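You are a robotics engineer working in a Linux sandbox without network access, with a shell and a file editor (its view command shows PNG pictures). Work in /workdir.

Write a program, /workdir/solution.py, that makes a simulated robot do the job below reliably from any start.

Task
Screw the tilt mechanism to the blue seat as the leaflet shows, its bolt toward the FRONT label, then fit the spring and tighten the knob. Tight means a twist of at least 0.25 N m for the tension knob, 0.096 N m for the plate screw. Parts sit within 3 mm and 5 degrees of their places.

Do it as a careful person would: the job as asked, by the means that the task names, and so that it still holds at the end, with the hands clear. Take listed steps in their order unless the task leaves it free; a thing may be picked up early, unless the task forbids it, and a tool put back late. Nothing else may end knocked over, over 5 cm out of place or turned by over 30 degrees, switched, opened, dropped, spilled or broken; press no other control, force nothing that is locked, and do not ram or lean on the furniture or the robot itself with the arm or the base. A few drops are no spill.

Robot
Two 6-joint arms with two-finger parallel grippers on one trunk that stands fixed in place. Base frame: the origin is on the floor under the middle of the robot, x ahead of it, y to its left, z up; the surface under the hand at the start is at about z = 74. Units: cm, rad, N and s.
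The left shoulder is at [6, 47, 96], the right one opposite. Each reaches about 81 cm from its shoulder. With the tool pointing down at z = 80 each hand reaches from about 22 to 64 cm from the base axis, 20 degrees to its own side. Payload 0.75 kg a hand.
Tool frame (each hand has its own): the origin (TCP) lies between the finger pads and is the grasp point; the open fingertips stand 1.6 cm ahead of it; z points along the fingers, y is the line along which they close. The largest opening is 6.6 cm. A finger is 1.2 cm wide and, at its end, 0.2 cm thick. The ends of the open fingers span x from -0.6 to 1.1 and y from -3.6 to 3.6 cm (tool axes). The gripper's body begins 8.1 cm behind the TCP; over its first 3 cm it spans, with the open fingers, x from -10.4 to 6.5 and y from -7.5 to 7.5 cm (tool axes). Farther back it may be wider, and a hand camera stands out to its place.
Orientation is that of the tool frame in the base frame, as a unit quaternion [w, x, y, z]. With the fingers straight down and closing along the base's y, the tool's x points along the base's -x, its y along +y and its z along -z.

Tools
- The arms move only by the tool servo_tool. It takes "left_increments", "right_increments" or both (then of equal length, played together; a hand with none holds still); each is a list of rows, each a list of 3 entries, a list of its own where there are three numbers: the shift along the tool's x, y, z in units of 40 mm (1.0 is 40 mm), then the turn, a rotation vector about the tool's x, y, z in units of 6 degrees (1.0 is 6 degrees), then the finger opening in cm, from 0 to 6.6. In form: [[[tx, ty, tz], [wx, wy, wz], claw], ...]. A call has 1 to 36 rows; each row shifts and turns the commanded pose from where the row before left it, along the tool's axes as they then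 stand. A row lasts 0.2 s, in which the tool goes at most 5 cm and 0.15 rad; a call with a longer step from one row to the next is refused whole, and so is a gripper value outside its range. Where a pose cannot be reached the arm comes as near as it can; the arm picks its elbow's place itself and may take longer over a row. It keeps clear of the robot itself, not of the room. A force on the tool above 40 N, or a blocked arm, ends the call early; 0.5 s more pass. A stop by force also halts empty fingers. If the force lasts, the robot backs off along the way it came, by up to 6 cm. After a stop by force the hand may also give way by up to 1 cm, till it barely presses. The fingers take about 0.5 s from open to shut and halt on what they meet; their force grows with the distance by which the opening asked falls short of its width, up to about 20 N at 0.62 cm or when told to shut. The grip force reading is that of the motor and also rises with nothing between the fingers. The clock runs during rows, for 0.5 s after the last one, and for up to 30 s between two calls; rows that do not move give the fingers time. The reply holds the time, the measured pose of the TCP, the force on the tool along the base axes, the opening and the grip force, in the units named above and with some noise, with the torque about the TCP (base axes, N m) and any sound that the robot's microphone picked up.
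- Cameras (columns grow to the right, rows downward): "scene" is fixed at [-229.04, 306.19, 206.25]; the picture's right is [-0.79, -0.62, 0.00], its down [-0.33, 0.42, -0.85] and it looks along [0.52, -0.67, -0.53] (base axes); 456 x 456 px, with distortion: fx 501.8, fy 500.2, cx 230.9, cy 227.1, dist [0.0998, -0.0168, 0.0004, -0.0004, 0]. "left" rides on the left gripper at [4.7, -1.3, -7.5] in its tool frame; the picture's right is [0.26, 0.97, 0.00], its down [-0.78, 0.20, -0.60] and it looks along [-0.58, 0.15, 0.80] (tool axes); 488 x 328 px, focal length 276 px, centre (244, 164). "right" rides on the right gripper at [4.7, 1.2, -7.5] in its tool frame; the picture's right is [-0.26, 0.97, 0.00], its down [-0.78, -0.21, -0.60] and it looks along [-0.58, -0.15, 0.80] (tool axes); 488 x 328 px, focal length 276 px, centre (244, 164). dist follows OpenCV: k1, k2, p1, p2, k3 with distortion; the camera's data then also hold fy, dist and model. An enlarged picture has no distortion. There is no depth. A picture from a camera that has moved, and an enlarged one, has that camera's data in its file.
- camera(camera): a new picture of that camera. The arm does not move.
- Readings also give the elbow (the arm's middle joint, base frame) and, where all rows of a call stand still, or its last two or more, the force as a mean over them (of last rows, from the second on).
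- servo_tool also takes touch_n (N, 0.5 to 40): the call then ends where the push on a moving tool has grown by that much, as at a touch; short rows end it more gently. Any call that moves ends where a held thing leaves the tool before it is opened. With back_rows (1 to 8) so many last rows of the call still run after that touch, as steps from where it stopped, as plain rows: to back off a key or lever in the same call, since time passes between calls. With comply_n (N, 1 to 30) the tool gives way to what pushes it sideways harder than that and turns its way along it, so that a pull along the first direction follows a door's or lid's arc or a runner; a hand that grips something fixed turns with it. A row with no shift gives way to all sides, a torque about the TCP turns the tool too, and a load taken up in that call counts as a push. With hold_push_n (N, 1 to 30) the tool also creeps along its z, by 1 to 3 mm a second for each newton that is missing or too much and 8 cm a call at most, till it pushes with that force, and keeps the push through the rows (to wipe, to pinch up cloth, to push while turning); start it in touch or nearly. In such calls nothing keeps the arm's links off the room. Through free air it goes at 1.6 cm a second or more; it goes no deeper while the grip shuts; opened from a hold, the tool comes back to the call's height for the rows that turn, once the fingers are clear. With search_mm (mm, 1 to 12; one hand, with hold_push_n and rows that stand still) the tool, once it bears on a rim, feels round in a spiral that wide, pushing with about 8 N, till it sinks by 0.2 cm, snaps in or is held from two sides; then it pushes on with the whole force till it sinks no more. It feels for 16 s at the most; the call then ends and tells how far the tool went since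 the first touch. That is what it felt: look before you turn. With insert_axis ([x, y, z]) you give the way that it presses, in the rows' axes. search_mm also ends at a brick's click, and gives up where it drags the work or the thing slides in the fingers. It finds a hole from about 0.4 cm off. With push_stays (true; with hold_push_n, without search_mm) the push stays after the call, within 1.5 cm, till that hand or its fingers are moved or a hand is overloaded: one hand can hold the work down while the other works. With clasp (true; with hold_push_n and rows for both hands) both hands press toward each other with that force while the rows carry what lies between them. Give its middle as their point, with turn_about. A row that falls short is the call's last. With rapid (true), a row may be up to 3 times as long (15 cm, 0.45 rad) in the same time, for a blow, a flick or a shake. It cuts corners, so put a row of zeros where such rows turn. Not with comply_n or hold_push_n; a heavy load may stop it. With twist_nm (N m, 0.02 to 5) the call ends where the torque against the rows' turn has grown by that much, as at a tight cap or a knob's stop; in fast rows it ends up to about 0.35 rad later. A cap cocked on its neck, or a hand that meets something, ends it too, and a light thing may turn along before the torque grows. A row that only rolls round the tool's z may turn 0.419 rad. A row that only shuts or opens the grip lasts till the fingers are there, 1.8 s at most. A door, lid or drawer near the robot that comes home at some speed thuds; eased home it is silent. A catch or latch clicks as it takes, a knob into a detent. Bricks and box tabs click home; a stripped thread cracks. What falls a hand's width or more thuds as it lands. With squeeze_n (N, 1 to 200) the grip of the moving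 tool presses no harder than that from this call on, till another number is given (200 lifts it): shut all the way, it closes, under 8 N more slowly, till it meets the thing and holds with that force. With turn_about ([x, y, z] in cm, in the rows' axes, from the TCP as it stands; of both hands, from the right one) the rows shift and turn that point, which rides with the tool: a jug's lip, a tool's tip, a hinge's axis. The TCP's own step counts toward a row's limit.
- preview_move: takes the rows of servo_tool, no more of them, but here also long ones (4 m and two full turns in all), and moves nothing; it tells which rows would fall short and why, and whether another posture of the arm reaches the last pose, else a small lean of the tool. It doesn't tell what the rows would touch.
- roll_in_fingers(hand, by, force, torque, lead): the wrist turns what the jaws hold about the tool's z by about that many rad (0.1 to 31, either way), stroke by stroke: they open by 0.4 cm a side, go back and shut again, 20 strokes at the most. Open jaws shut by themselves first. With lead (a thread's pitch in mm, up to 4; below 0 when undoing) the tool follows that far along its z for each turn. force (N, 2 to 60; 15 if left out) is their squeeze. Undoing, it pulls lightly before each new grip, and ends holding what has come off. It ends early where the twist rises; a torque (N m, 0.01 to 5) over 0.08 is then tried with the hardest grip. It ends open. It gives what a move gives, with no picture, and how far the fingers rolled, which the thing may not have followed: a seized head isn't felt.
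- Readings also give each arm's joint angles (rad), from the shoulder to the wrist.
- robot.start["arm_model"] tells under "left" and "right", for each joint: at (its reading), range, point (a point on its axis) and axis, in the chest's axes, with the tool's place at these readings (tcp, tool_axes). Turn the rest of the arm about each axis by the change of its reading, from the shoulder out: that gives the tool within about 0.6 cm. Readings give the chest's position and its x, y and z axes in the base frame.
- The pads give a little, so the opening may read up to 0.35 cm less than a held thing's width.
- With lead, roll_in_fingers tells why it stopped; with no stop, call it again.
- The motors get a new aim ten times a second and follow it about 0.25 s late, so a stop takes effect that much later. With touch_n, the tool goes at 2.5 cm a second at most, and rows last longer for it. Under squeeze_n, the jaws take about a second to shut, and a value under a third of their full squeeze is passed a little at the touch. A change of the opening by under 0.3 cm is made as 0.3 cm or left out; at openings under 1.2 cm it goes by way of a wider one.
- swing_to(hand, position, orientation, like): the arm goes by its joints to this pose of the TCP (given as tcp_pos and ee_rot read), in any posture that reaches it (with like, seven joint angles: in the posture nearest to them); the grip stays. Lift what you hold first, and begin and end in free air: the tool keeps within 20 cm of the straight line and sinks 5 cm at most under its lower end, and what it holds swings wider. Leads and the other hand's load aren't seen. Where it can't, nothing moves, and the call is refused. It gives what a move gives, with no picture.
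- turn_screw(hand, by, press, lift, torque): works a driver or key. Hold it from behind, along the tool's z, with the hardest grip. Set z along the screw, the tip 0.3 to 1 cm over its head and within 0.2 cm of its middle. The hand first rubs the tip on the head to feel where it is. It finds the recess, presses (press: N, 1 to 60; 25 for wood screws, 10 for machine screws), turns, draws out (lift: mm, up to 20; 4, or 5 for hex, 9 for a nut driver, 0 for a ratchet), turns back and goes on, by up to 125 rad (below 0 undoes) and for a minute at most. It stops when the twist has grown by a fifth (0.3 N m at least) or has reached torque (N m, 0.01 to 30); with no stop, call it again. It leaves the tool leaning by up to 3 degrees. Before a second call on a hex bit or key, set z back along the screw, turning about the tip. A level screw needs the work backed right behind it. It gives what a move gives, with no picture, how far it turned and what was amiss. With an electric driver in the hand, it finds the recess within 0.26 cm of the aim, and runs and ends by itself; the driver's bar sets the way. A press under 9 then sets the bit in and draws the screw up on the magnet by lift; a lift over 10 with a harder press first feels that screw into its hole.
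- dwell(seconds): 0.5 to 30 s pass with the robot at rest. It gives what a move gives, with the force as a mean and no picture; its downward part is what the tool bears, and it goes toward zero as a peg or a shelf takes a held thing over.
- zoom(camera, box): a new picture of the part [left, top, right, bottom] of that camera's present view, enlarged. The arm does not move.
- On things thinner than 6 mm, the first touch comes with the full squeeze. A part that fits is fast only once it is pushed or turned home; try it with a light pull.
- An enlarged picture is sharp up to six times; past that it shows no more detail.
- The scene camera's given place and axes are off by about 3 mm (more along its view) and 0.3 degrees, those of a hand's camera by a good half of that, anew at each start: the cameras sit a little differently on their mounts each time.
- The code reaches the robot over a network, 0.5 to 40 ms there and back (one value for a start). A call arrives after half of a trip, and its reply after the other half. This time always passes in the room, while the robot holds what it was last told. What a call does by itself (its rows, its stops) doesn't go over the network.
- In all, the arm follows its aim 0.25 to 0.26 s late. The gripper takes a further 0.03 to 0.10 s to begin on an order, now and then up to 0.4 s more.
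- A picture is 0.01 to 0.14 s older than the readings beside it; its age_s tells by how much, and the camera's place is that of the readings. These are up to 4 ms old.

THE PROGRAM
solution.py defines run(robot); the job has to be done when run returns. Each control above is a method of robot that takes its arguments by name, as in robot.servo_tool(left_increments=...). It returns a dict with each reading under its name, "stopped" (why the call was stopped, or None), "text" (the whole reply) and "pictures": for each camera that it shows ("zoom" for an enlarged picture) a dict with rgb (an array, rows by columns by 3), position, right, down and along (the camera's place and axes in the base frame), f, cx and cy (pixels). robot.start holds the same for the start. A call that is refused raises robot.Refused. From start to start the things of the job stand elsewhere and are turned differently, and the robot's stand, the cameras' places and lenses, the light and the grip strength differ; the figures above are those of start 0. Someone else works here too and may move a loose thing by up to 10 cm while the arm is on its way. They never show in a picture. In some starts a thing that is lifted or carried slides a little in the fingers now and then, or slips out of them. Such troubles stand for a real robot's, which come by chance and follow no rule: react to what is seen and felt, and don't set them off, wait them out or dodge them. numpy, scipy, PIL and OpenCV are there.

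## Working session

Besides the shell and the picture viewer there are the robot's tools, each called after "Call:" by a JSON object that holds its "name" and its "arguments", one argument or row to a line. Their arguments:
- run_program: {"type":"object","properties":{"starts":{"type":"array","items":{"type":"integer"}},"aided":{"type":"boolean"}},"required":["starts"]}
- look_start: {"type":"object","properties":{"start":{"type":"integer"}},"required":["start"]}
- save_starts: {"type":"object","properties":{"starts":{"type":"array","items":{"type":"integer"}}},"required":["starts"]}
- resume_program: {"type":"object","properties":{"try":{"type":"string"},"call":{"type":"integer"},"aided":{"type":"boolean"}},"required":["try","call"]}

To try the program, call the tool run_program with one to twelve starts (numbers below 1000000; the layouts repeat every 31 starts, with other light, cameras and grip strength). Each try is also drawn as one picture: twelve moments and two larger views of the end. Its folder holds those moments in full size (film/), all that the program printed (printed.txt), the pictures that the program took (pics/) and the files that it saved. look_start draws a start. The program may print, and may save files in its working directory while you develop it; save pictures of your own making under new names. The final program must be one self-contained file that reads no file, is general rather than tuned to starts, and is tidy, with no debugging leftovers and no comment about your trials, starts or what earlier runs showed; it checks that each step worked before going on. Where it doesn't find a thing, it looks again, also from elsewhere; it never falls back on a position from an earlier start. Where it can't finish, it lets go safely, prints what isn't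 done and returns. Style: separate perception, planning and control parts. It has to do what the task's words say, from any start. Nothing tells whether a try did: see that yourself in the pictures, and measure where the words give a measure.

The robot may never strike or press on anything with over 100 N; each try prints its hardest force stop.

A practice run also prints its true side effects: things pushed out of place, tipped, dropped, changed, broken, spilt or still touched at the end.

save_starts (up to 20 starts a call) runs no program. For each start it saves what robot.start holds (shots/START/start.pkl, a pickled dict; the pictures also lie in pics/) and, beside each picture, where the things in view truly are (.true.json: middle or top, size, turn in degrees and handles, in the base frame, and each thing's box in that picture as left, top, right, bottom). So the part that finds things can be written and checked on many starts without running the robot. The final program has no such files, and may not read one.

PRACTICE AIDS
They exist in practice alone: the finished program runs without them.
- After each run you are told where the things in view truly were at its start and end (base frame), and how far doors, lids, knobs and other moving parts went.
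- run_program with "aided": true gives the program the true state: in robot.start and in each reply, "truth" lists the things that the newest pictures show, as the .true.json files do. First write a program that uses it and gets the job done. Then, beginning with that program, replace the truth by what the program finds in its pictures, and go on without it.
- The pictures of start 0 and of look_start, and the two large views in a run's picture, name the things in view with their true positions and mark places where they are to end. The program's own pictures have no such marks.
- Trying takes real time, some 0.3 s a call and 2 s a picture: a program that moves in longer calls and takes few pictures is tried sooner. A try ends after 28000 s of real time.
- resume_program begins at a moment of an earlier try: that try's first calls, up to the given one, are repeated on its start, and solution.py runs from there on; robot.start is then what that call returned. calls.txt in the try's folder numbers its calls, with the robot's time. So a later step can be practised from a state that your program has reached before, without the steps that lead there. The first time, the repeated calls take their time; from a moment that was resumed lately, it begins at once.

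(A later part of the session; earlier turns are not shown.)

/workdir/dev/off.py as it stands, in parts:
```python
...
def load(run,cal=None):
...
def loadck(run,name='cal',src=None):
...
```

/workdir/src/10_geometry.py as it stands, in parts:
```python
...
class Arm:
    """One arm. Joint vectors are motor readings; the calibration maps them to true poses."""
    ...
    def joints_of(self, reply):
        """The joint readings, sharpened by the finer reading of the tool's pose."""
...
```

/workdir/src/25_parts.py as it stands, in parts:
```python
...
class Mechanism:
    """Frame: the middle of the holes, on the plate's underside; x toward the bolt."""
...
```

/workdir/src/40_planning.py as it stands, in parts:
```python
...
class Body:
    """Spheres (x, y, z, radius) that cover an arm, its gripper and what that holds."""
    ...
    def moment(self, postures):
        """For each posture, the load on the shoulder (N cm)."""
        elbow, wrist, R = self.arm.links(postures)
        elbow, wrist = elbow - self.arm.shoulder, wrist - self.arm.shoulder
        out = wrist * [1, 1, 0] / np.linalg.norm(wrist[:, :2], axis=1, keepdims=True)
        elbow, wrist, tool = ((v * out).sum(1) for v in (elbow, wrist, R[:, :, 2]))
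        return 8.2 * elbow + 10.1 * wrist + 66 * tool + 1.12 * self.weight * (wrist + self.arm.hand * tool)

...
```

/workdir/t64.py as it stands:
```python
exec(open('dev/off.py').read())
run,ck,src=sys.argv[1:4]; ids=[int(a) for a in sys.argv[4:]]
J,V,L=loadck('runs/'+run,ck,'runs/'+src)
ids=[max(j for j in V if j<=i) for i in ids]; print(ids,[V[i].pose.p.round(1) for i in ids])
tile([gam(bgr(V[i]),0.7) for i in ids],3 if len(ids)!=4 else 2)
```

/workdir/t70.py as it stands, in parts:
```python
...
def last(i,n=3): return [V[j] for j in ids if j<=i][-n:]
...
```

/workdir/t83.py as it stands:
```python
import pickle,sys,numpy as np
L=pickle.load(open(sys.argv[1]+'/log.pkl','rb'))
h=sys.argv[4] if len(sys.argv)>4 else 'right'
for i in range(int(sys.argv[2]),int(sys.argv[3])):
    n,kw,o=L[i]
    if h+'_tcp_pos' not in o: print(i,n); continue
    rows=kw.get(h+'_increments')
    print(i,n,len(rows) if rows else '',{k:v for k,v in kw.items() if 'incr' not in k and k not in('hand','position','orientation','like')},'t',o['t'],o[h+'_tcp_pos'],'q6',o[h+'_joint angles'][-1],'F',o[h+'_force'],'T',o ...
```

```bash
cd /workdir; python t83.py runs/111_start187 936 960 right | cut -c1-200; echo; python t83.py runs/111_start187 1016 1042 right | cut -c1-260; sed -n '/#1033 STEPFAIL/,/#1053/p' runs/111_start187/o.txt | grep -v '^    ' | cut -c1-200
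```

```text
936 camera
937 zoom
938 zoom
939 swing_to  {} t 1014.1 [64.41, -37.9, 100.03] q6 -0.723 F [4.5, 0.9, -4.5] T [0.02, -0.05, -0.06] gap 4.22 28.8  []
940 swing_to  {} t 1015.4 [64.39, -37.9, 100.04] q6 -0.723 F [4.0, 1.3, -4.6] T [-0.02, -0.05, -0.07] gap 4.22 28.4  []
941 swing_to  {} t 1016.6 [64.4, -37.9, 100.05] q6 -0.723 F [4.4, 1.5, -4.3] T [-0.02, -0.08, -0.09] gap 4.22 28.5  []
942 dwell  {'seconds': 0.5} t 1017.6 [64.39, -37.9, 100.06] q6 -0.723 F [3.5, 2.0, -5.5] T [0.01, -0.01, -0.05] gap 4.22 28.8  []
943 camera
944 swing_to  {} t 1019.6 [64.37, -37.9, 100.09] q6 -0.723 F [2.8, 1.6, -5.1] T [0.02, -0.04, -0.08] gap 4.22 28.7  []
945 swing_to  {} t 1021.5 [64.32, -37.91, 100.09] q6 -0.723 F [2.8, 0.9, -3.5] T [0.03, 0.0, -0.02] gap 4.22 28.8  []
946 swing_to  {} t 1023.3 [64.31, -37.91, 100.12] q6 -0.723 F [3.0, 1.5, -4.9] T [-0.01, 0.03, -0.06] gap 4.22 28.4  []
947 dwell  {'seconds': 0.5} t 1024.4 [64.3, -37.91, 100.14] q6 -0.723 F [1.9, 1.2, -4.2] T [0.01, 0.0, -0.06] gap 4.22 28.5  []
948 camera
949 swing_to  {} t 1025.8 [64.31, -37.89, 100.17] q6 -0.723 F [2.9, 0.0, -4.3] T [0.01, 0.01, -0.05] gap 4.22 29.1  []
950 dwell  {'seconds': 0.5} t 1026.8 [64.31, -37.89, 100.19] q6 -0.723 F [2.8, -0.2, -4.5] T [0.02, 0.0, -0.04] gap 4.22 28.6  []
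951 camera
952 swing_to  {} t 1028.3 [64.3, -37.88, 100.22] q6 -0.723 F [0.2, -0.5, -2.7] T [0.02, 0.0, -0.05] gap 4.22 28.5 stopped (left hand): the arm was blocked; the commanded pose is now the measured one [
953 swing_to  {} t 1029.3 [64.29, -37.88, 100.19] q6 -0.723 F [-0.4, -0.5, -0.8] T [0.01, 0.0, -0.04] gap 4.22 28.5  []
954 swing_to  {} t 1031.2 [64.28, -37.88, 100.14] q6 -0.723 F [0.0, -0.7, -1.6] T [0.03, -0.01, -0.03] gap 4.22 28.8  []
955 swing_to  {} t 1033.2 [64.27, -37.89, 100.09] q6 -0.723 F [-0.4, 0.3, -1.9] T [0.01, -0.01, -0.02] gap 4.22 28.5  []
956 swing_to  {} t 1035.1 [64.26, -37.89, 100.04] q6 -0.723 F [0.6, 0.2, -2.3] T [0.0, 0.01, 0.0] gap 4.22 28.5  []
957 dwell  {'seconds': 0.5} t 1036.2 [64.27, -37.88, 100.0] q6 -0.723 F [0.4, -0.3, -2.5] T [0.01, -0.04, -0.03] gap 4.22 28.5  []
958 camera
959 servo_tool 4 {} t 1038.9 [64.46, -37.77, 98.78] q6 -0.705 F [-3.5, -0.4, -1.9] T [0.01, 0.06, 0.09] gap 4.22 29.1  []

1016 camera
1017 zoom
1018 zoom
1019 swing_to  {} t 1098.2 [64.3, -37.68, 99.4] q6 -0.726 F [3.1, 1.2, -4.1] T [0.04, -0.02, 0.1] gap 4.22 28.3  []
1020 dwell  {'seconds': 0.5} t 1099.2 [64.28, -37.71, 99.4] q6 -0.726 F [2.3, 0.4, -4.6] T [0.0, 0.07, 0.11] gap 4.22 28.7  []
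1021 camera
1022 swing_to  {} t 1100.9 [64.26, -37.71, 99.4] q6 -0.726 F [2.2, 0.7, -3.3] T [-0.03, 0.04, 0.07] gap 4.22 27.9  []
1023 swing_to  {} t 1102.4 [64.25, -37.71, 99.39] q6 -0.726 F [2.4, -0.5, -4.5] T [0.03, 0.06, 0.1] gap 4.22 28.9  []
1024 dwell  {'seconds': 0.5} t 1103.4 [64.24, -37.72, 99.39] q6 -0.726 F [1.4, -0.8, -3.8] T [0.0, 0.04, 0.1] gap 4.22 28.7  []
1025 camera
1026 swing_to  {} t 1105.3 [64.23, -37.69, 99.37] q6 -0.726 F [2.0, 0.0, -3.9] T [0.02, 0.06, 0.07] gap 4.22 28.2  []
1027 dwell  {'seconds': 0.5} t 1106.3 [64.23, -37.7, 99.37] q6 -0.726 F [2.6, 0.3, -4.4] T [0.0, 0.04, 0.03] gap 4.22 28.5  []
1028 camera
1029 swing_to  {} t 1107.8 [64.22, -37.7, 99.37] q6 -0.726 F [1.6, 0.0, -3.6] T [0.0, 0.05, 0.03] gap 4.22 28.8  []
1030 swing_to  {} t 1109.3 [64.21, -37.69, 99.38] q6 -0.726 F [1.1, 0.5, -3.1] T [0.0, 0.0, 0.02] gap 4.22 28.1  []
1031 dwell  {'seconds': 0.5} t 1110.3 [64.2, -37.7, 99.38] q6 -0.726 F [1.0, 0.5, -3.6] T [-0.01, 0.05, 0.03] gap 4.22 28.3  []
1032 camera
1033 swing_to  {} t 1113.2 [64.2, -37.7, 99.38] q6 -0.726 F [-0.6, -0.2, -1.4] T [0.06, 0.06, 0.03] gap 4.22 28.5 stopped (left hand): the force on the tool passed its limit at 40 N (the readings are from after the stop); the commanded pose is now the measured
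1034 servo_tool 9 {} t 1115.6 [64.48, -37.67, 95.96] q6 -0.583 F [0.9, 0.2, 9.3] T [0.14, 0.11, 0.03] gap 4.18 27.8  []
1035 servo_tool 3 {} t 1116.9 [64.22, -37.67, 94.58] q6 -0.6 F [0.1, -0.6, 1.4] T [-0.04, -0.09, -0.05] gap 6.59 0.0  ['heard: thud']
1036 servo_tool 7 {} t 1118.9 [58.4, -37.24, 94.31] q6 -0.606 F [3.5, 1.2, -2.2] T [0.0, 0.1, 0.11] gap 6.59 0.0  []
1037 swing_to  {} t 1120.2 [58.33, -37.21, 94.35] q6 -0.606 F [2.9, 0.8, -2.4] T [0.0, 0.08, 0.11] gap 6.59 0.0  []
1038 swing_to  {} t 1121.4 [58.31, -37.2, 94.36] q6 -0.606 F [3.5, 0.3, -2.8] T [-0.02, 0.03, 0.08] gap 6.59 0.1  []
1039 swing_to  {} t 1122.6 [58.29, -37.2, 94.37] q6 -0.606 F [3.2, 1.6, -1.2] T [0.01, 0.09, 0.07] gap 6.59 0.0  []
1040 swing_to  {} t 1125.1 [44.55, -55.91, 107.42] q6 -0.545 F [0.4, 0.2, -2.5] T [-0.03, -0.07, 0.1] gap 6.59 0.1  []
1041 swing_to  {} t 1126.8 [31.05, -48.66, 111.97] q6 -0.051 F [0.2, 0.9, -2.1] T [-0.06, -0.11, 0.01] gap 6.59 0.1  []
#1033 STEPFAIL Traceback (most recent call last):
  File "solution.py", line 2941, in run
  File "solution.py", line 2918, in drive_all
  File "solution.py", line 2856, in hand_over
  File "solution.py", line 2841, in hold_out
  File "solution.py", line 3289, in travel
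  File "solution.py", line 1648, in travel
  File "solution.py", line 1626, in route
<run_path>.NoPath: no free path for the right hand

During handling of the above exception, another exception occurred:

Traceback (most recent call last):
  File "solution.py", line 3272, in upto
  File "solution.py", line 2950, in run
  File "solution.py", line 2893, in put_back
  File "solution.py", line 1890, in make_room
  File "solution.py", line 1884, in park
  File "solution.py", line 3289, in travel
  File "solution.py", line 1652, in travel
  File "solution.py", line 1636, in swing
  File "solution.py", line 1600, in move
  File "solution.py", line 1561, in aim
  File "solution.py", line 1545, in _check
<run_path>.Bumped: left hand: stopped (left hand): the force on the tool passed its limit at 40 N (the readings are from after the stop); the commanded pose is now the measured one

#1053 FOLLOW [ 0.267 -0.168  0.   ] 0.016445897521817354
```

```bash
cd /workdir; cat src/30_perception.py | sed -n 1,293p; python t64.py 111_start187 screws.ck 111_start187 936 938 963 1018
```

```text
# ---- finding the things

def locate(views, kind, centre, half, yaw=None, needed=0.6):
    """Looks for an upright thing of a kind within half of a centre, and near a yaw if that is given."""
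    if kind.PERIOD == 0:
        yaws = [0.0]
    else:
        turn = 1.5 * kind.STEP / max(np.linalg.norm(o.points[:, :2], axis=1).max() for o in kind.EDGES)
        yaws = np.arange(0, kind.PERIOD, turn) if yaw is None else yaw + np.arange(-3, 4) * turn
    fits = [fit_outlines(views, kind.EDGES, pose, 2 * kind.STEP, "xyt" if kind.PERIOD else "xy", needed)
            for score, pose in search(views, kind.EDGES, centre, half, kind.STEP, yaws, 2, needed)
            if score > kind.SCORE]
    pose, share = max(fits, key=lambda fit: fit[1], default=(None, 0.0))
    return pose if share > kind.SHARE else None


def stands_at(view, kind, pose):
    """Whether a picture from any side shows a round thing at a place."""
    score = search([view], kind.EDGES, pose.p, 0.4, kind.STEP, needed=0.25)[0][0]
    dbg('      stands %.2f' % score)
    return score > 0.6 * kind.SCORE


def find_hole(view, centre, half):
    """The middle of a hole in the plate, on the seat's level; None if none shows."""
    top, foot = (Outline.circle([0, 0, z], Mechanism.HOLE, count=90, glossy=True) for z in (Mechanism.PLATE, 0.0))
    far_side = foot.outward @ (view.pose.p - centre) < -0.3 * norm((view.pose.p - centre)[:2])
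    score, pose = search([view], [top, foot.part(far_side)], centre, half, 0.015)[0]
    return pose.p if score > 0.36 else None


def find_nut_below(view, hole, half):
    """The middle of the insert that shows through a hole of the plate; None if none shows."""
    step, sight = 0.012, view.pose.p - hole
    plan, parallax = Plan(view, hole, half + 0.32, step), sight[:2] / sight[2]
    cells = np.arange(len(plan.seen)) - len(plan.seen) // 2
    spots = np.dstack(np.meshgrid(cells, cells)) * step
    for height in (0.0, Mechanism.PLATE):
        plan.seen &= np.linalg.norm(spots + height * parallax, axis=-1) < Mechanism.HOLE - 0.015
    spokes = Outline.circle([0, 0, 0], 1.0, count=150).outward[:, :2]
    rim, floor = Seat.BORE * spokes, Seat.BORE * spokes + Seat.BORE_DEPTH * parallax
    shown = np.linalg.norm(floor, axis=1) < Seat.BORE - 0.03
    places = np.round(np.vstack([rim, floor[shown]]) / step).astype(int) + 26
    score = 0
    for image, values in zip([*plan.slopes(brightness), plan.seen], [*-np.vstack([spokes, spokes[shown]]).T, -0.45]):
        kernel = np.zeros((53, 53), np.float32)
        np.add.at(kernel, (places[:, 1], places[:, 0]), values)
        score = score + cv2.filter2D(image.astype(np.float32), -1, kernel, borderType=cv2.BORDER_CONSTANT)
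    return hole + np.r_[spots[score > 0.93 * score.max()].mean(0), 0] if score.max() > 14 else None


def find_hole_and_nut(view, centre, half):
    """A hole of the plate and the insert below it (nan if that is hidden); None if no hole shows."""
    hole = find_hole(view, centre, half)
    nut = None if hole is None else find_nut_below(view, hole, 0.6)
    return None if hole is None else (hole, np.full(3, np.nan) if nut is None else nut)


def find_head(view, outlines, centre, half, least):
    """The middle of an upright screw's head, on the level of centre; None if none shows with the least score."""
    score, pose = search([view], outlines, centre, half, 0.02)[0]
    dbg('      head %.2f' % score, pose.p - centre)
    return pose.p if score > least else None


def find_head_level(views, spot):
    """The level of a screw head's top at or above a spot, by pictures from several sides; None if none shows."""
    score, pose = max((search(views, Screw.ON_PLATE, spot + z * UP, 0.5, 0.03)[0] for z in np.arange(-0.2, 1.0, 0.1)),
                      key=lambda fit: fit[0])
    dbg('      level %.2f' % score, pose.p - spot)
    return pose.p[2] if score > 0.55 else None


def find_bolt(view, centre, half):
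    """The middle of the bolt's end; None if it does not show."""
    score, pose = search([view], Mechanism.BOLT_END, centre, half, 0.02)[0]
    dbg('      bolt %.2f' % score, pose.p - centre)
    return pose.p if score > 0.45 else None


def find_spring_on_bolt(views, spot):
    """The foot of the spring if it stands round the bolt at a spot, else None."""
    score, pose = search(views, Spring.RING, spot, 0.9, 0.06)[0] if views else (0.0, None)
    dbg('      ring %.2f' % score)
    return pose.p if score > 0.55 else None


def find_knob_on_bolt(views, spot):
    """The foot of the knob if it sits on the bolt near a spot, else None."""
    if len(views) < 2:
        return None
    guesses = [Pose(spot), search(views, Knob.EDGES, spot, 1.5, Knob.STEP, needed=0.3)[0][1]]
    fits = [fit_outlines(views, Knob.EDGES, guess, 0.6, "xyz", 0.3) for guess in guesses]
    pose, share = max(fits, key=lambda fit: fit[1])
    dbg('      knob %.2f' % share, pose and pose.p - spot)
    return pose.p if share > 0.25 and norm((pose.p - spot)[:2]) < 2.2 else None


def find_perched_knob(views, spot):
    """If the knob leans near a spot: the upright pose that has the same place to grip it. Else None."""
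    if len(views) < 2:
        return None
    score, pose = search(views, Knob.EDGES, spot, 2.0, Knob.STEP, needed=0.3)[0]
    for _ in range(3):
        pose, share = fit_outlines(views, Knob.EDGES, pose, 0.6, "xyzab", 0.3, Pose(pose(Knob.HEIGHT * UP)))
    dbg('      perched %.2f %.2f' % (score, share), pose.p - spot, pose.R[:, 2])
    return Pose(pose(Knob.GRIP * UP) - Knob.GRIP * UP) if share > 0.25 else None


def find_mouth(view, centre, half):
    """The middle of the driver's empty hole in the tool block; None if it does not show."""
    score, pose = search([view], ToolBlock.MOUTH, centre, half, 0.03)[0]
    dbg('      mouth %.2f' % score, pose.p - centre)
    return pose.p if score > 0.6 else None


def find_held_driver(view, pose):
    """The pose of the driver in the camera's own hand, by its body; None if it is not there."""
    view.gap += 4   # the fingers pass behind the outline
    tool = view.arm.tool(view.q)
    flat = tool.inverse() @ pose
    side = flat.R[:, np.abs(flat.R[1]).argmax()]
    flat = Pose(R=turn_between(side * np.sign(side[1]), [0, 1, 0])) @ flat
    for slid in (0, 9, -9, 18, -18):
        pose = tool @ Pose(R=rot_y(deg(slid))) @ flat.shifted([0, -flat.p[1], 0])
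        for reach, free in ((1.5, "xzb"), (0.4, "xyzb"), (0.15, "xyzbt")):
            pose, share = fit_outlines([view], Driver.body(pose.inverse()(view.pose.p)), pose, reach, free, 0.3, tool)
        dbg('      body %.2f' % share)
        if share > 0.45:
            return pose
    return None


def find_bit(view, pose):
    """The held driver's pose, sharpened by an enlarged picture of its bit."""
    eye = view.pose.p
    parts = [part.at(pose, eye) for part in Driver.bit(pose.inverse()(eye))]
    sights = np.vstack([part.points for part in parts]) - eye
    level = (eye - pose.p + sights * (pose.p[2] - eye[2]) / sights[:, 2:]) * [1, 1, 0]
    outline = Outline(level, np.vstack([part.outward for part in parts]), faint, glossy=True)
    score, found = search([view], [outline], pose.p, 0.2, 0.015)[0]
    dbg('      bit %.2f' % score, pose.inverse()(found.p))
    return Pose(found.p, pose.R) if score > 0.45 else pose


def spot_fallen(view, kind, centre, half):
    """Where, near a point of the ground, a picture shows something like a fallen thing: (score, pose) pairs."""
    return [found for tilt in kind.TILTS[:2] for found in search_shape(
        [view], kind.LOOK, deg(tilt), centre, half, kind.SIZE / 25,
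        np.radians(np.arange(0, 360 if tilt else 1, 24)), 3) if found[0] > 0.35]


def fit_fallen(views, kind, centres):
    """The best (score, pose) for a fallen thing near one of some points of the ground, by several pictures."""
    def best(tilt, centre, half, step, yaws):
        score, pose = search_shape(views, kind.LOOK, deg(tilt), centre, half, step, yaws)[0]
        return score, pose, tilt, np.r_[pose(resting(kind.PROFILE, deg(tilt)).inverse().p)[:2], centre[2]]

    rough = [best(tilt, centre, 0.7 * kind.SIZE, kind.SIZE / 35, np.radians(np.arange(0, 360 if tilt % 180 else 1, 15)))
             for tilt in kind.TILTS for centre in centres]
    dbg('      fallen', ['%d/%.1f:%.2f' % (f[2], f[3][2], f[0]) for f in rough])
    _, pose, tilt, centre = max(rough, key=lambda fit: fit[0])
    yaws = pose.yaw + np.radians(np.arange(-12, 13, 2)) if tilt % 180 else [0.0]
    return best(tilt, centre, 0.1 * kind.SIZE, kind.SIZE / 70, yaws)[:2]


def orient_driver(views, pose):
    """Of the poses in which the driver's body looks alike, the one whose way bar shows green and red; else None."""
    middle = middle_of(Driver)
    options = [pose @ Pose(middle, rot_x(flip)) @ Pose(-middle, rot_z(deg(turn)))
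               for flip in (0.0, math.pi) for turn in range(0, 360, 90)]
    ends, scores = np.array([option(Driver.BAR) for option in options]), np.zeros(len(options))
    for view in views:
        colours = cv2.GaussianBlur(green_or_red(view.rgb), (0, 0), 0.8 / view.grain(pose(middle)))
        scores += cv2.remap(colours, np.float32(view.project(ends)), None, cv2.INTER_LINEAR) @ [1, -1]
    dbg('      orient', scores)
    return options[scores.argmax()] if scores.max() > 0.04 else None


def find_nuts(view, centre, half):
    """The seat's threaded inserts that show in a view, as points on the seat's level."""
    found = []
    for score, pose in search([view], Seat.NUT, centre, half, 0.1, count=6):
        if score > 0.55 and view.shows(Outline.circle(pose.p, 1.0).points, 3, 0.3).all():
            pose, share = fit_outlines([view], Seat.NUT[:2], pose, 0.25)
            if share > 0.55:
                found.append(pose.p)
    return np.array(found).reshape(-1, 3)


def fit_level(model, found):
    """The level pose that brings model points nearest to found points."""
    a, b = model - model.mean(0), found - found.mean(0)
    R = rot_z(math.atan2((a[:, 0] * b[:, 1] - a[:, 1] * b[:, 0]).sum(), (a[:, :2] * b[:, :2]).sum()))
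    return Pose(found.mean(0) - R @ model.mean(0), R)


def fit_some(model, found, slack):
    """The level pose that brings four or three model points within slack of found ones; None if there is none."""
    known = np.flatnonzero(np.isfinite(found).all(1))
    for count in (4, 3):
        fits = [(fit_level(model[some], found[some]), some) for some in map(list, itertools.combinations(known, count))]
        miss, pose = min(((np.abs(pose(model[some]) - found[some]).max(), pose) for pose, some in fits),
                         key=lambda fit: fit[0], default=(math.inf, None))
        if miss < slack:
            return pose
    return None


def apart(one, other):
    """How far the four holes lie from each other, at worst, in two poses."""
    return np.linalg.norm(one(Seat.HOLES) - other(Seat.HOLES), axis=1).max()


def seat_from_nuts(found):
    """The seat's pose but for a half turn, from three or four inserts; None if they form no such pattern."""
    for count in (4, 3):
        for chosen in itertools.permutations(found, count):
            for model in (Seat.HOLES[:count], Seat.HOLES[-count:]):
                pose = fit_level(model, np.array(chosen))
                if np.linalg.norm(pose(model) - chosen, axis=1).max() < 1.6:
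                    return pose
    return None


def label_side(views, seat):
    """+1 if the yellow FRONT label lies toward the pose's x, -1 if it lies opposite, 0 if that is unclear."""
    shares = []
    for side in (1, -1):
        spots = seat(Seat.LABEL * [side, 1, 1])
        values = np.concatenate([warmth(view.sample(spots))[view.shows(spots, 2, 0.3)] for view in views])
        shares.append((values > 0.7).mean() if len(values) > 30 else None)
    front, back = shares
    if front is None or back is None or abs(front - back) < 0.3:
        return 0
    return 1 if front > back else -1


class Calibration:
    """Fits both arms' errors and the seat's place to sightings of the seat's inserts."""

    def __init__(self, arms):
        self.arms = arms
        self.sightings = []

    def add(self, view, seat, found):
        """Notes the found inserts that lie near their expected places; gives their number."""
        gaps = np.linalg.norm(seat(Seat.HOLES)[:, None] - found, axis=2)
        pairs = [(k, row.argmin()) for k, row in enumerate(gaps) if len(row) and row.min() < 5]
        if pairs:
            holes, picks = np.array(pairs).T
            self.sightings.append((view, holes, view.project(found[picks])))
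        return len(pairs)

    def solve(self, seat):
        """Gives the seat's pose and each view's miss in pixels."""
        size = len(Arm.SPREAD)

        def misses(values):
            for i, arm in enumerate(self.arms):
                arm.calibrate(values[3 + i * size:3 + (i + 1) * size] * Arm.SPREAD)
            holes = seat.nudged(np.array([values[0], values[1], 0, 0, 0, values[2] / 20]))(Seat.HOLES)
            return [view.project(holes[which]) - pixels for view, which, pixels in self.sightings]

        def residuals(values):
            priors = [values[:3] / 10, values[3:] / 1.5]
            return np.concatenate([miss.ravel() / 0.25 for miss in misses(values)] + priors)

        begin = np.concatenate([np.zeros(3)] + [arm.values / Arm.SPREAD for arm in self.arms])
        values = least_squares(residuals, begin, loss="soft_l1", f_scale=3, max_nfev=30, ftol=1e-5).x
        errors = np.array([np.abs(miss).max() for miss in misses(values)])
        return seat.nudged(np.array([values[0], values[1], 0, 0, 0, values[2] / 20])), errors

    @staticmethod
    def telling(arm, postures, points, count):
        """Of many postures, the few whose pictures of the points tell most about the arm's errors."""
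        values, slopes = arm.values, []
        views = [View(arm, q, 6.6) for q in postures]
        shown = [points[view.shows(points, 20, 0.8)] for view in views]
        for change in np.vstack([np.zeros(len(values)), np.diag(0.1 * Arm.SPREAD)]):
            arm.calibrate(values + change)
            slopes.append([view.project(part).ravel() for view, part in zip(views, shown)])
        arm.calibrate(values)
        gains = [np.array(pixels[1:]) - pixels[0] for pixels in zip(*slopes)]
        gains = [J @ J.T / (0.1 * 0.25) ** 2 for J in gains]
        known, chosen = np.eye(len(values)), []
        for _ in range(min(count, len(gains))):
            chosen.append(max((i for i in range(len(gains)) if i not in chosen),
                              key=lambda i: np.linalg.slogdet(known + gains[i])[1]))
            known = known + gains[chosen[-1]]
        return [postures[i] for i in chosen]Traceback (most recent call last):
  File "/workdir/t64.py", line 3, in <module>
    J,V,L=loadck('runs/'+run,ck,'runs/'+src)
          ~~~~~~^^^^^^^^^^^^^^^^^^^^^^^^^^^^
  File "<string>", line 37, in loadck
FileNotFoundError: [Errno 2] No such file or directory: 'runs/111_start187/screws.ck.ck'
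```

```bash
cd /workdir; cat dev/off.py; python t64.py 111_start187 screws 111_start187 936 938 963 1018; grep -h 'mouth' runs/10[79]_*/o.txt runs/111*/o.txt | awk '{print $3}' | sort | tr '\n' ' '; grep -n -A22 'class ToolBlock' src/25_parts.py
```

```text
import glob,sys
for f_ in sorted(glob.glob('/workdir/src/[1-6]*.py')): exec(compile(open(f_).read(),f_,'exec'))
exec(open('/workdir/dev/rec2.py').read())
def load(run,cal=None):
    L=pickle.load(open(run+'/log.pkl','rb')); st=L[0][2]
    A={h:Arm(h,st) for h in ('left','right')}
    if cal:
        for h in A: A[h].calibrate(cal[h])
    last=st; out={}; prev=st
    for i,(n,kw,o) in enumerate(L):
        if 'left_tcp_pos' in o and n not in ('camera','zoom'): prev=last; last=o
        if n in('camera','zoom') and kw['camera']!='scene':
            h=kw['camera']; pic=list(o['pictures'].values())[0]
            v=View(A[h],A[h].joints_of(last),last[h+'_finger_gap'],pic); v.reply=o; v.last=last; v.prev=prev; v.i=i; v.pic=pic; out[i]=v
    return out,L,A
def tri(obs):
    A=np.zeros((3,3)); b=np.zeros(3)
    for v,uv in obs:
        d=unit(v.rays(uv)); M=np.eye(3)-np.outer(d,d); A+=M; b+=M@v.pose.p
    P=np.linalg.solve(A,b); return P,[round(norm(v.project(P)-uv),1) for v,uv in obs]
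def ortho(v,F,z,xr,yr,s=30):
    xs=np.arange(xr[0],xr[1],1/s); ys=np.arange(yr[1],yr[0],-1/s); X,Y=np.meshgrid(xs,ys)
    return v.sample(F(np.dstack([X,Y,np.full_like(X,z)])))[...,::-1].clip(0,255).astype('u1')
def tile(ims,cols,out='m1.png'):
    h=max(i.shape[0] for i in ims); w=max(i.shape[1] for i in ims)
    ims=[np.pad(i if i.ndim==3 else np.dstack([i]*3),((0,h-i.shape[0]+2),(0,w-i.shape[1]+2),(0,0))).clip(0,255).astype('u1') for i in ims]
    while len(ims)%cols: ims.append(np.zeros_like(ims[0]))
    cv2.imwrite(out,np.vstack([np.hstack(ims[i:i+cols]) for i in range(0,len(ims),cols)]))
def bgr(v): return np.ascontiguousarray(v.rgb[...,::-1]).astype('u1')
def gam(im,g=0.6): return (255*(np.clip(im,0,255)/255.)**g).astype('u1')
def loadcal(run):
    c=pickle.load(open(run+'/cal.pkl','rb')); V,L,A=load(run,c); return V,L,A,Pose(*c['seat']),c['n']

class _RB:
    def __init__(s,st): s.start=st; s.base=0; s.Refused=Exception
def loadck(run,name='cal',src=None):
    L=pickle.load(open(run+'/log.pkl','rb')); J=restore(_RB(L[-1][2] if 'left_tcp_pos' in L[-1][2] else L[0][2]),open((src or run)+'/'+name+'.ck','rb').read())
    A={'left':J.left.arm,'right':J.right.arm}; last=L[0][2]; V={}
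    base=0 if 'arm_model' in L[0][2] and L[0][2]['t']==0 else pickle.load(open((src or run)+'/'+name+'.ck','rb'))[0]
    for i,(n,kw,o) in enumerate(L):
        if 'left_tcp_pos' in o and n not in ('camera','zoom'): last=o
        if n in('camera','zoom') and kw['camera']!='scene':
            h=kw['camera']; oh='left' if h=='right' else 'right'; pic=list(o['pictures'].values())[0]
            b=Body(A[oh]); b.opening=last[oh+'_finger_gap']; c,r=b.spheres(A[oh].joints_of(last))
            v=View(A[h],A[h].joints_of(last),last[h+'_finger_gap'],pic,(c[0],r)); v.reply=o; v.last=last; v.i=i+base; V[i+base]=v
    return J,V,{i+base:l for i,l in enumerate(L)}
def draw(v,outlines,pose,s=2):
    im=cv2.resize(gam(bgr(v),0.7),None,fx=s,fy=s,interpolation=cv2.INTER_CUBIC)
    for o in outlines:
        p=o.at(pose,v.pose.p); sh=v.shows(p.points,3,0.25)
        for uv,k in zip(v.project(p.points),sh):
            if abs(uv).max()<2000: cv2.circle(im,tuple((uv*s).astype(int).tolist()),1,(0,255,0) if k else (0,0,255),-1)
    return im
[936, 938, 963, 1018] [array([ 58.3, -36.1, 106. ]), array([ 58.3, -36.1, 106. ]), array([ 58.4, -36. , 104.9]), array([ 58.2, -35.8, 105.5])]
0.42 0.45 0.48 0.49 0.51 0.66 0.68 0.71 0.71 0.72 0.72 0.73 0.73 0.74 0.74 0.74 0.75 0.75 0.76 0.76 0.77 0.77 0.77 0.77 0.77 0.77 0.78 0.78 0.79 0.79 0.79 0.80 0.80 0.80 0.81 0.81 0.81 0.81 0.82 0.84 131:class ToolBlock:
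132-    """Frame: x toward the electric driver's hole."""
133-
134-    NAME, STEP, PERIOD, SCORE, SHARE = "tool block", 0.3, math.pi, 0.2, 0.3
135-    EDGES = [Outline.rectangle((-9.5, -3.5), (9.5, 3.5), 7.0, shade=redness, depth=7.0, spacing=0.4)]
136-    TOP, HOLE = TABLE + 7.0, np.array([4.2, 0.0, 0.6])
137-    MOUTH = [Outline.circle([0, 0, 0], 0.6, -1, count=80)]
138-    BOXES = [((-9.5, -3.5, 0), (9.5, 3.5, 7.0)), ((-6.0, -1.8, 0), (-2.4, 1.8, 19.7))]
139-    TOOLS = (-7, -3, 0), (7, 3, 23)   # holds the driver in either hole
140-
141-
142-class Driver:
143-    """Frame: the tip of the bit; y toward the green end of the way bar."""
144-
145-    NAME, STEP, PERIOD, SCORE, SHARE = "electric screwdriver", 0.08, math.pi / 2, 0.3, 0.35
146-    LENGTH = 22.0
147-    EDGES = [Outline.polygon(mirrored([(0.5, 0.08), (0.08, 0.08), (0.08, 0.5)]), LENGTH, -1, 0.08, shade=warmth),
148-             Outline.rectangle((-2.05, -2.05), (2.05, 2.05), LENGTH - 0.2, shade=warmth, depth=10.5)]
149-    BOXES = [((-2.1, -2.8, 8.6), (2.1, 2.1, LENGTH)), ((-0.4, -0.4, 0), (0.4, 0.4, 9))]
150-    SPHERES = ([(0, 0, z, 2.6) for z in (12.5, 16, 19.8)] + [(0, 0, 10, 2.2)]
151-               + [(0, 0, z, 0.5) for z in (0.5, 2, 3.5, 5, 6.5)])
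152-    WEIGHT, WIDTH = 3.5, 4.16
153-    PROFILE = [(11.2, 2.2), (LENGTH, 2.2)]
```

View /workdir/m1.png

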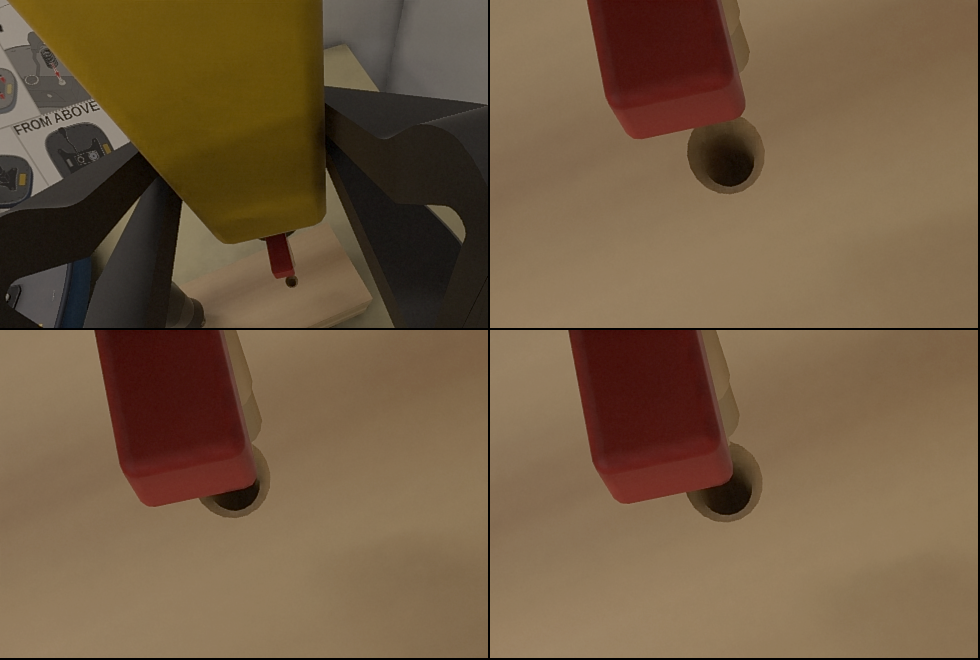

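```bash
cd /workdir; python t83.py runs/111_start187 946 958 left | cut -c1-220; python t83.py runs/111_start187 1027 1040 left | cut -c1-220; cat > t94.py <<'E'
exec(open('dev/off.py').read())
J,V,L=loadck('runs/111_start187','screws')
for i in (951,952,953,1031,1033):
    o=L[i][2]
    if 'left_tcp_pos' in o:
        print(i,o['left_joint angles'],o['left_elbow'],o['right_elbow'],L[i][1].get('like'),L[i][1].get('position'))
print(J.seat.p,J.seat.yaw, J.places[Mechanism](Mechanism.BOLT))
for k,v in J.obstacles.items(): print(k,[(b.centre.round(1),b.half.round(1)) for b in v])
E
python t94.py
```

```text
946 swing_to  {} t 1023.3 [56.27, -9.05, 98.95] q6 2.861 F [-6.3, 5.5, -0.5] T [-0.07, -0.08, -0.02] gap 6.59 0.0  []
947 dwell  {'seconds': 0.5} t 1024.4 [56.28, -9.07, 99.0] q6 2.868 F [0.7, 0.0, 1.7] T [0.02, 0.13, -0.03] gap 6.59 0.1  []
948 camera
949 swing_to  {} t 1025.8 [47.11, -19.08, 98.91] q6 1.951 F [0.3, 1.0, 1.5] T [0.09, 0.03, -0.05] gap 6.59 0.0  []
950 dwell  {'seconds': 0.5} t 1026.8 [47.12, -19.07, 98.65] q6 1.957 F [-1.1, 2.4, 1.0] T [-0.05, -0.02, 0.02] gap 6.59 0.1  []
951 camera
952 swing_to  {} t 1028.3 [53.85, -10.16, 93.04] q6 1.962 F [1.3, -0.4, -0.7] T [0.02, 0.11, -0.04] gap 6.59 0.0 stopped (left hand): the arm was blocked; the commanded pose is now the measured one []
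953 swing_to  {} t 1029.3 [45.69, -19.98, 98.78] q6 1.988 F [-4.9, 2.9, 0.9] T [0.05, 0.04, -0.02] gap 6.59 0.1  []
954 swing_to  {} t 1031.2 [52.51, -15.62, 103.3] q6 0.908 F [1.2, -6.1, -2.8] T [0.01, 0.07, 0.02] gap 6.59 0.0  []
955 swing_to  {} t 1033.2 [52.54, -14.6, 106.17] q6 -0.159 F [1.8, -3.8, -3.2] T [-0.03, 0.04, 0.08] gap 6.59 0.2  []
956 swing_to  {} t 1035.1 [53.48, -10.57, 100.98] q6 -1.185 F [6.5, -6.3, -1.0] T [-0.02, -0.04, 0.01] gap 6.59 0.0  []
957 dwell  {'seconds': 0.5} t 1036.2 [53.45, -10.54, 100.99] q6 -1.196 F [6.2, -5.5, -0.4] T [0.03, 0.0, -0.02] gap 6.59 0.2  []
1027 dwell  {'seconds': 0.5} t 1106.3 [40.86, -7.52, 92.14] q6 2.365 F [2.4, -4.4, -2.0] T [0.07, 0.04, -0.1] gap 6.59 0.1  []
1028 camera
1029 swing_to  {} t 1107.8 [40.57, -18.85, 96.47] q6 2.145 F [-3.9, 3.6, 1.6] T [-0.08, -0.03, 0.05] gap 6.59 0.0  []
1030 swing_to  {} t 1109.3 [43.12, -19.11, 98.87] q6 2.059 F [-3.0, 2.9, 0.1] T [-0.04, -0.05, 0.02] gap 6.59 0.1  []
1031 dwell  {'seconds': 0.5} t 1110.3 [43.13, -19.1, 98.87] q6 2.059 F [-2.0, 2.7, 0.5] T [-0.12, -0.03, 0.0] gap 6.59 0.0  []
1032 camera
1033 swing_to  {} t 1113.2 [50.44, -6.0, 86.12] q6 1.58 F [-0.3, -7.8, -2.4] T [0.05, -0.41, 0.22] gap 6.59 0.0 stopped (left hand): the force on the tool passed its limit at 40 N (the readings are from after the stop); 
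1034 servo_tool  {} t 1115.6 [55.32, 1.5, 82.85] q6 1.513 F [-1.0, 0.9, -0.9] T [-0.11, -0.09, 0.03] gap 6.59 0.0  []
1035 servo_tool  {} t 1116.9 [55.32, 1.5, 82.85] q6 1.513 F [-0.1, 0.7, 0.5] T [-0.09, -0.08, 0.0] gap 6.59 0.0  ['heard: thud']
1036 servo_tool  {} t 1118.9 [55.31, 1.5, 82.85] q6 1.513 F [-0.5, 0.3, -0.3] T [-0.05, -0.05, 0.03] gap 6.59 0.0  []
1037 swing_to  {} t 1120.2 [57.3, 21.11, 96.89] q6 0.99 F [7.2, -2.0, -0.5] T [-0.02, -0.1, 0.02] gap 6.59 0.0  []
1038 swing_to  {} t 1121.4 [48.07, 38.34, 107.09] q6 0.471 F [3.1, -0.8, 0.6] T [-0.06, -0.11, 0.04] gap 6.59 0.1  []
1039 swing_to  {} t 1122.6 [31.89, 48.81, 111.93] q6 -0.051 F [2.6, -0.2, 1.9] T [0.05, -0.1, 0.02] gap 6.59 0.0  []
952 [0.815, 0.967, 0.0, 0.78, 0.579, 0.417, 1.962] [25.3, 26.59, 108.1] [21.31, -42.39, 122.1] [0.8222154433025698, 0.8197992990007392, 0.0, 0.7791443001356658, 0.5846941872687311, 0.41959653128891156, 1.9550312847722375] [53.091344225445326, -10.290854110458898, 103.9751956734014]
953 [0.991, 1.04, 0.0, 0.595, 0.7, 0.272, 1.988] [21.79, 22.81, 106.0] [21.31, -42.39, 122.1] [0.9722989706769171, 1.0283394983297678, 0.0, 0.5867878506849891, 0.7305145978952542, 0.2569747077569019, 1.954429125299892] [47.0731791756595, -19.241560530542657, 100.4207458583274]
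1031 [1.038, 1.105, 0.0, 0.283, 0.112, 0.752, 2.059] [20.99, 21.59, 104.11] [21.59, -42.21, 121.89] None None
1033 [0.852, 1.042, 0.0, 0.627, 0.093, 0.927, 1.58] [25.01, 25.31, 106.01] [21.59, -42.21, 121.89] [0.6603901718615192, 0.595832218684625, 0.0, 0.7527397258576997, 0.08157876327322289, 1.0920001219413895, 1.3532241896686545] [55.57829493222762, 6.662199539114495, 108.89444509193959]
[61.33   6.629 79.8  ] -1.598776830990133 [61.132  1.23  89.56 ]
table [(array([156.,   0.,  37.]), array([144., 300.,  37.]))]
wall [(array([ 125. , -180.5,  150. ]), array([175. , 119.5, 150. ]))]
seat [(array([61.3,  6.6, 77.7]), array([18. , 19. ,  2.1])), (array([61.3,  6.6, 76.9]), array([16.8, 17.8,  2.9]))]
leaflet [(array([190.7,   6.6,  76.5]), array([109.3,  38. ,   2.5])), (array([192.2,   6.6,  80. ]), array([107.8,  38. ,   6. ])), (array([193.7,   6.6,  88. ]), array([106.3,  38. ,  14. ]))]
tilt mechanism [(array([61.3,  6.7, 79.9]), array([12. ,  9. ,  0.2])), (array([61.2,  5. , 81.8]), array([6.4, 2.8, 2. ])), (array([61.3,  8.9, 82.3]), array([1.9, 1.9, 2.6])), (array([61.1,  1.2, 84.7]), array([0.5, 0.5, 4.9])), (array([67.8,  9. , 81.4]), array([0.9, 6.5, 1.6])), (array([77.2,  8.8, 81.4]), array([3. , 3.8, 1.6]))]
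tool block [(array([ 63.5, -30.8,  77.5]), array([9.5, 3.5, 3.5])), (array([ 64.3, -34.9,  83.8]), array([1.8, 1.8, 9.8]))]
screw block [(array([ 42.9, -23.5,  75. ]), array([7.5, 2.2, 1. ])), (array([ 42.9, -23.5,  75.6]), array([5.8, 0.5, 1.6]))]
spring [(array([ 53.3, -24.5,  76. ]), array([1.5, 1.5, 2. ]))]
tension knob [(array([ 52.2, -33.3,  76.4]), array([2.6, 2.6, 2.4]))]
electric screwdriver [(array([ 63.5, -30.8,  85.5]), array([ 7. ,  3. , 11.5]))]
```

```bash
cd /workdir; cat > t94.py <<'E'
exec(open('dev/off.py').read())
J,V,L=loadck('runs/111_start187','screws')
b=J.left.body
for i in list(range(939,958))+list(range(1019,1040)):
    o=L[i][2]
    if L[i][0]=='swing_to':
        q=J.left.arm.joints_of(o); like=np.delete(L[i][1]['like'],2)
        print(i,L[i][1]['hand'],q.round(2),'lag',(q-like).round(3),b.moment(q).round(),o['t'],o['stopped'] and 'STOP')
E
python t94.py; grep -h SHOULDER runs/1[01]*/o.txt | sed 's/  */ /g' | head -30
```

```text
939 left [ 0.3   0.08  1.46 -0.43  1.31 -0.66] lag [-0.     0.004  0.015  0.011  0.008 -0.003] [478.] 1014.1 None
940 left [ 0.7   0.48  1.22 -0.9   0.85 -1.27] lag [ 0.006  0.006  0.017  0.011  0.008 -0.   ] [693.] 1015.4 None
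941 left [ 1.1   0.88  0.98 -1.38  0.38 -1.85] lag [ 0.012  0.006  0.02  -0.006  0.003  0.016] [843.] 1016.6 None
944 left [ 1.    0.92  0.82 -0.85  0.46 -0.28] lag [ 0.003  0.011  0.012 -0.001  0.003 -0.005] [859.] 1019.6 None
945 left [ 0.9   0.95  0.68 -0.32  0.54  1.29] lag [ 0.002  0.008  0.02   0.003 -0.002 -0.007] [871.] 1021.5 None
946 left [0.81 0.99 0.52 0.21 0.62 2.86] lag [ 0.003  0.011  0.012 -0.003  0.002 -0.004] [881.] 1023.3 None
949 left [0.97 1.04 0.6  0.73 0.26 1.95] lag [ 0.002  0.008  0.005  0.005  0.003 -0.001] [896.] 1025.8 None
952 left [0.81 0.97 0.78 0.58 0.42 1.96] lag [-0.008  0.147  0.001 -0.006 -0.003  0.007] [870.] 1028.3 STOP
953 left [0.99 1.04 0.59 0.7  0.27 1.99] lag [ 0.019  0.012  0.008 -0.03   0.015  0.034] [897.] 1029.3 None
954 left [ 0.94  0.98  0.66 -0.36  0.05  0.91] lag [ 0.003  0.044  0.005  0.03   0.007 -0.019] [887.] 1031.2 None
955 left [ 0.88  0.93  0.72 -1.44 -0.17 -0.16] lag [ 0.003  0.047 -0.     0.031  0.008 -0.028] [874.] 1033.2 None
956 left [ 0.82  0.87  0.78 -2.55 -0.4  -1.18] lag [ 0.002  0.046 -0.001  0.004 -0.002  0.003] [852.] 1035.1 None
1019 left [ 1.15  0.85  0.82  2.18 -0.65  0.86] lag [ 0.     0.006  0.025 -0.011  0.007  0.007] [839.] 1098.2 None
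1022 left [ 0.9   0.8   0.91  1.46 -0.06  1.69] lag [ 0.002  0.045 -0.     0.033 -0.002 -0.028] [838.] 1100.9 None
1023 left [0.65 0.74 1.   0.7  0.53 2.58] lag [-0.002  0.042  0.004  0.006 -0.003 -0.005] [804.] 1102.4 None
1026 left [ 1.1   0.64  1.59  0.79 -0.46  2.37] lag [-0.     0.039 -0.001 -0.     0.005  0.004] [718.] 1105.3 None
1029 left [1.07 0.86 0.96 0.51 0.13 2.14] lag [ 0.003  0.003  0.03   0.066 -0.01  -0.064] [846.] 1107.8 None
1030 left [1.04 1.11 0.28 0.11 0.75 2.06] lag [ 0.001  0.018 -0.001  0.006  0.009  0.004] [896.] 1109.3 None
1033 left [0.85 1.04 0.63 0.09 0.93 1.58] lag [ 0.191  0.445 -0.126  0.011 -0.165  0.227] [868.] 1113.2 STOP
1037 left [0.45 0.59 1.03 0.06 1.22 0.99] lag [-0.004  0.038 -0.003  0.001 -0.001  0.001] [722.] 1120.2 None
1038 left [0.18 0.14 1.36 0.04 1.5  0.47] lag [ 0.002  0.029 -0.003  0.002 -0.002  0.004] [501.] 1121.4 None
1039 left [-0.09 -0.3   1.69  0.02  1.77 -0.05] lag [ 0.002  0.018 -0.001 -0.001 -0.006  0.002] [238.] 1122.6 None
#1101 SHOULDER [-0.079 0.75 1.056 1.22 1.131 1.534] [-0.08 0.683 1.064 1.207 1.124 1.535] [1005.183]
#1189 SHOULDER [0.561 1.032 0.38 0.741 1.337 1.669] [0.564 0.996 0.394 0.741 1.323 1.657] [847.258]
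```

```bash
cd /workdir; cat > t95.py <<'E'
exec(open('dev/off.py').read())
rows=[]
for run in sorted(glob.glob('runs/109_*')+glob.glob('runs/111_*')+glob.glob('runs/107_*')):
    L=pickle.load(open(run+'/log.pkl','rb')); st=L[0][2]
    B={h:Body(Arm(h,st)) for h in ('left','right')}; last=st
    for i,(n,kw,o) in enumerate(L):
        if n=='swing_to' and 'left_tcp_pos' in o:
            h=kw['hand']; q0=np.delete(last[h+'_joint angles'],2); q=np.delete(o[h+'_joint angles'],2); like=np.delete(kw['like'],2)
            if not 3.9<o[h+'_finger_gap']<4.4:
                rows.append((run,i,h,B[h].moment(q0[None])[0],q0[1]-like[1],q[1]-like[1],o['t']-last['t'],bool(o['stopped']),o['t']))
        if 'left_tcp_pos' in o: last=o
pickle.dump(rows,open('sh.pkl','wb'))
a=np.array([r[3:7] for r in rows])
for lo,hi in ((0,700),(700,780),(780,820),(820,850),(850,870),(870,890),(890,1000)):
    m=(a[:,0]>lo)&(a[:,0]<=hi)&(a[:,1]>0.1)
    print(lo,hi,m.sum(),np.percentile(a[m,2],[50,90,99,100]).round(3) if m.any() else '')
for r in rows:
    if r[5]>0.065: print(r[:3],np.round(r[3:7],3),r[7],r[8])
E
python t95.py
```

```text
0 700 2095 [0.025 0.032 0.035 0.039]
700 780 931 [0.035 0.039 0.041 0.043]
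780 820 553 [0.038 0.041 0.044 0.047]
820 850 382 [0.04  0.043 0.046 0.049]
850 870 201 [0.041 0.046 0.049 0.052]
870 890 100 [0.042 0.046 0.164 0.296]
890 1000 21 [0.044 0.047 0.386 0.446]
('runs/107_start143', 1030, 'left') [856.873   0.089   0.089   0.8  ] False 1117.5
('runs/109_start149', 96, 'right') [884.552   0.343   0.162   2.   ] True 114.3
('runs/111_start174', 1185, 'right') [886.249   0.406   0.296   3.6  ] True 1183.5
('runs/111_start187', 952, 'left') [893.171   0.218   0.147   1.5  ] True 1028.3
('runs/111_start187', 1033, 'left') [892.992   0.509   0.446   2.9  ] True 1113.2
```

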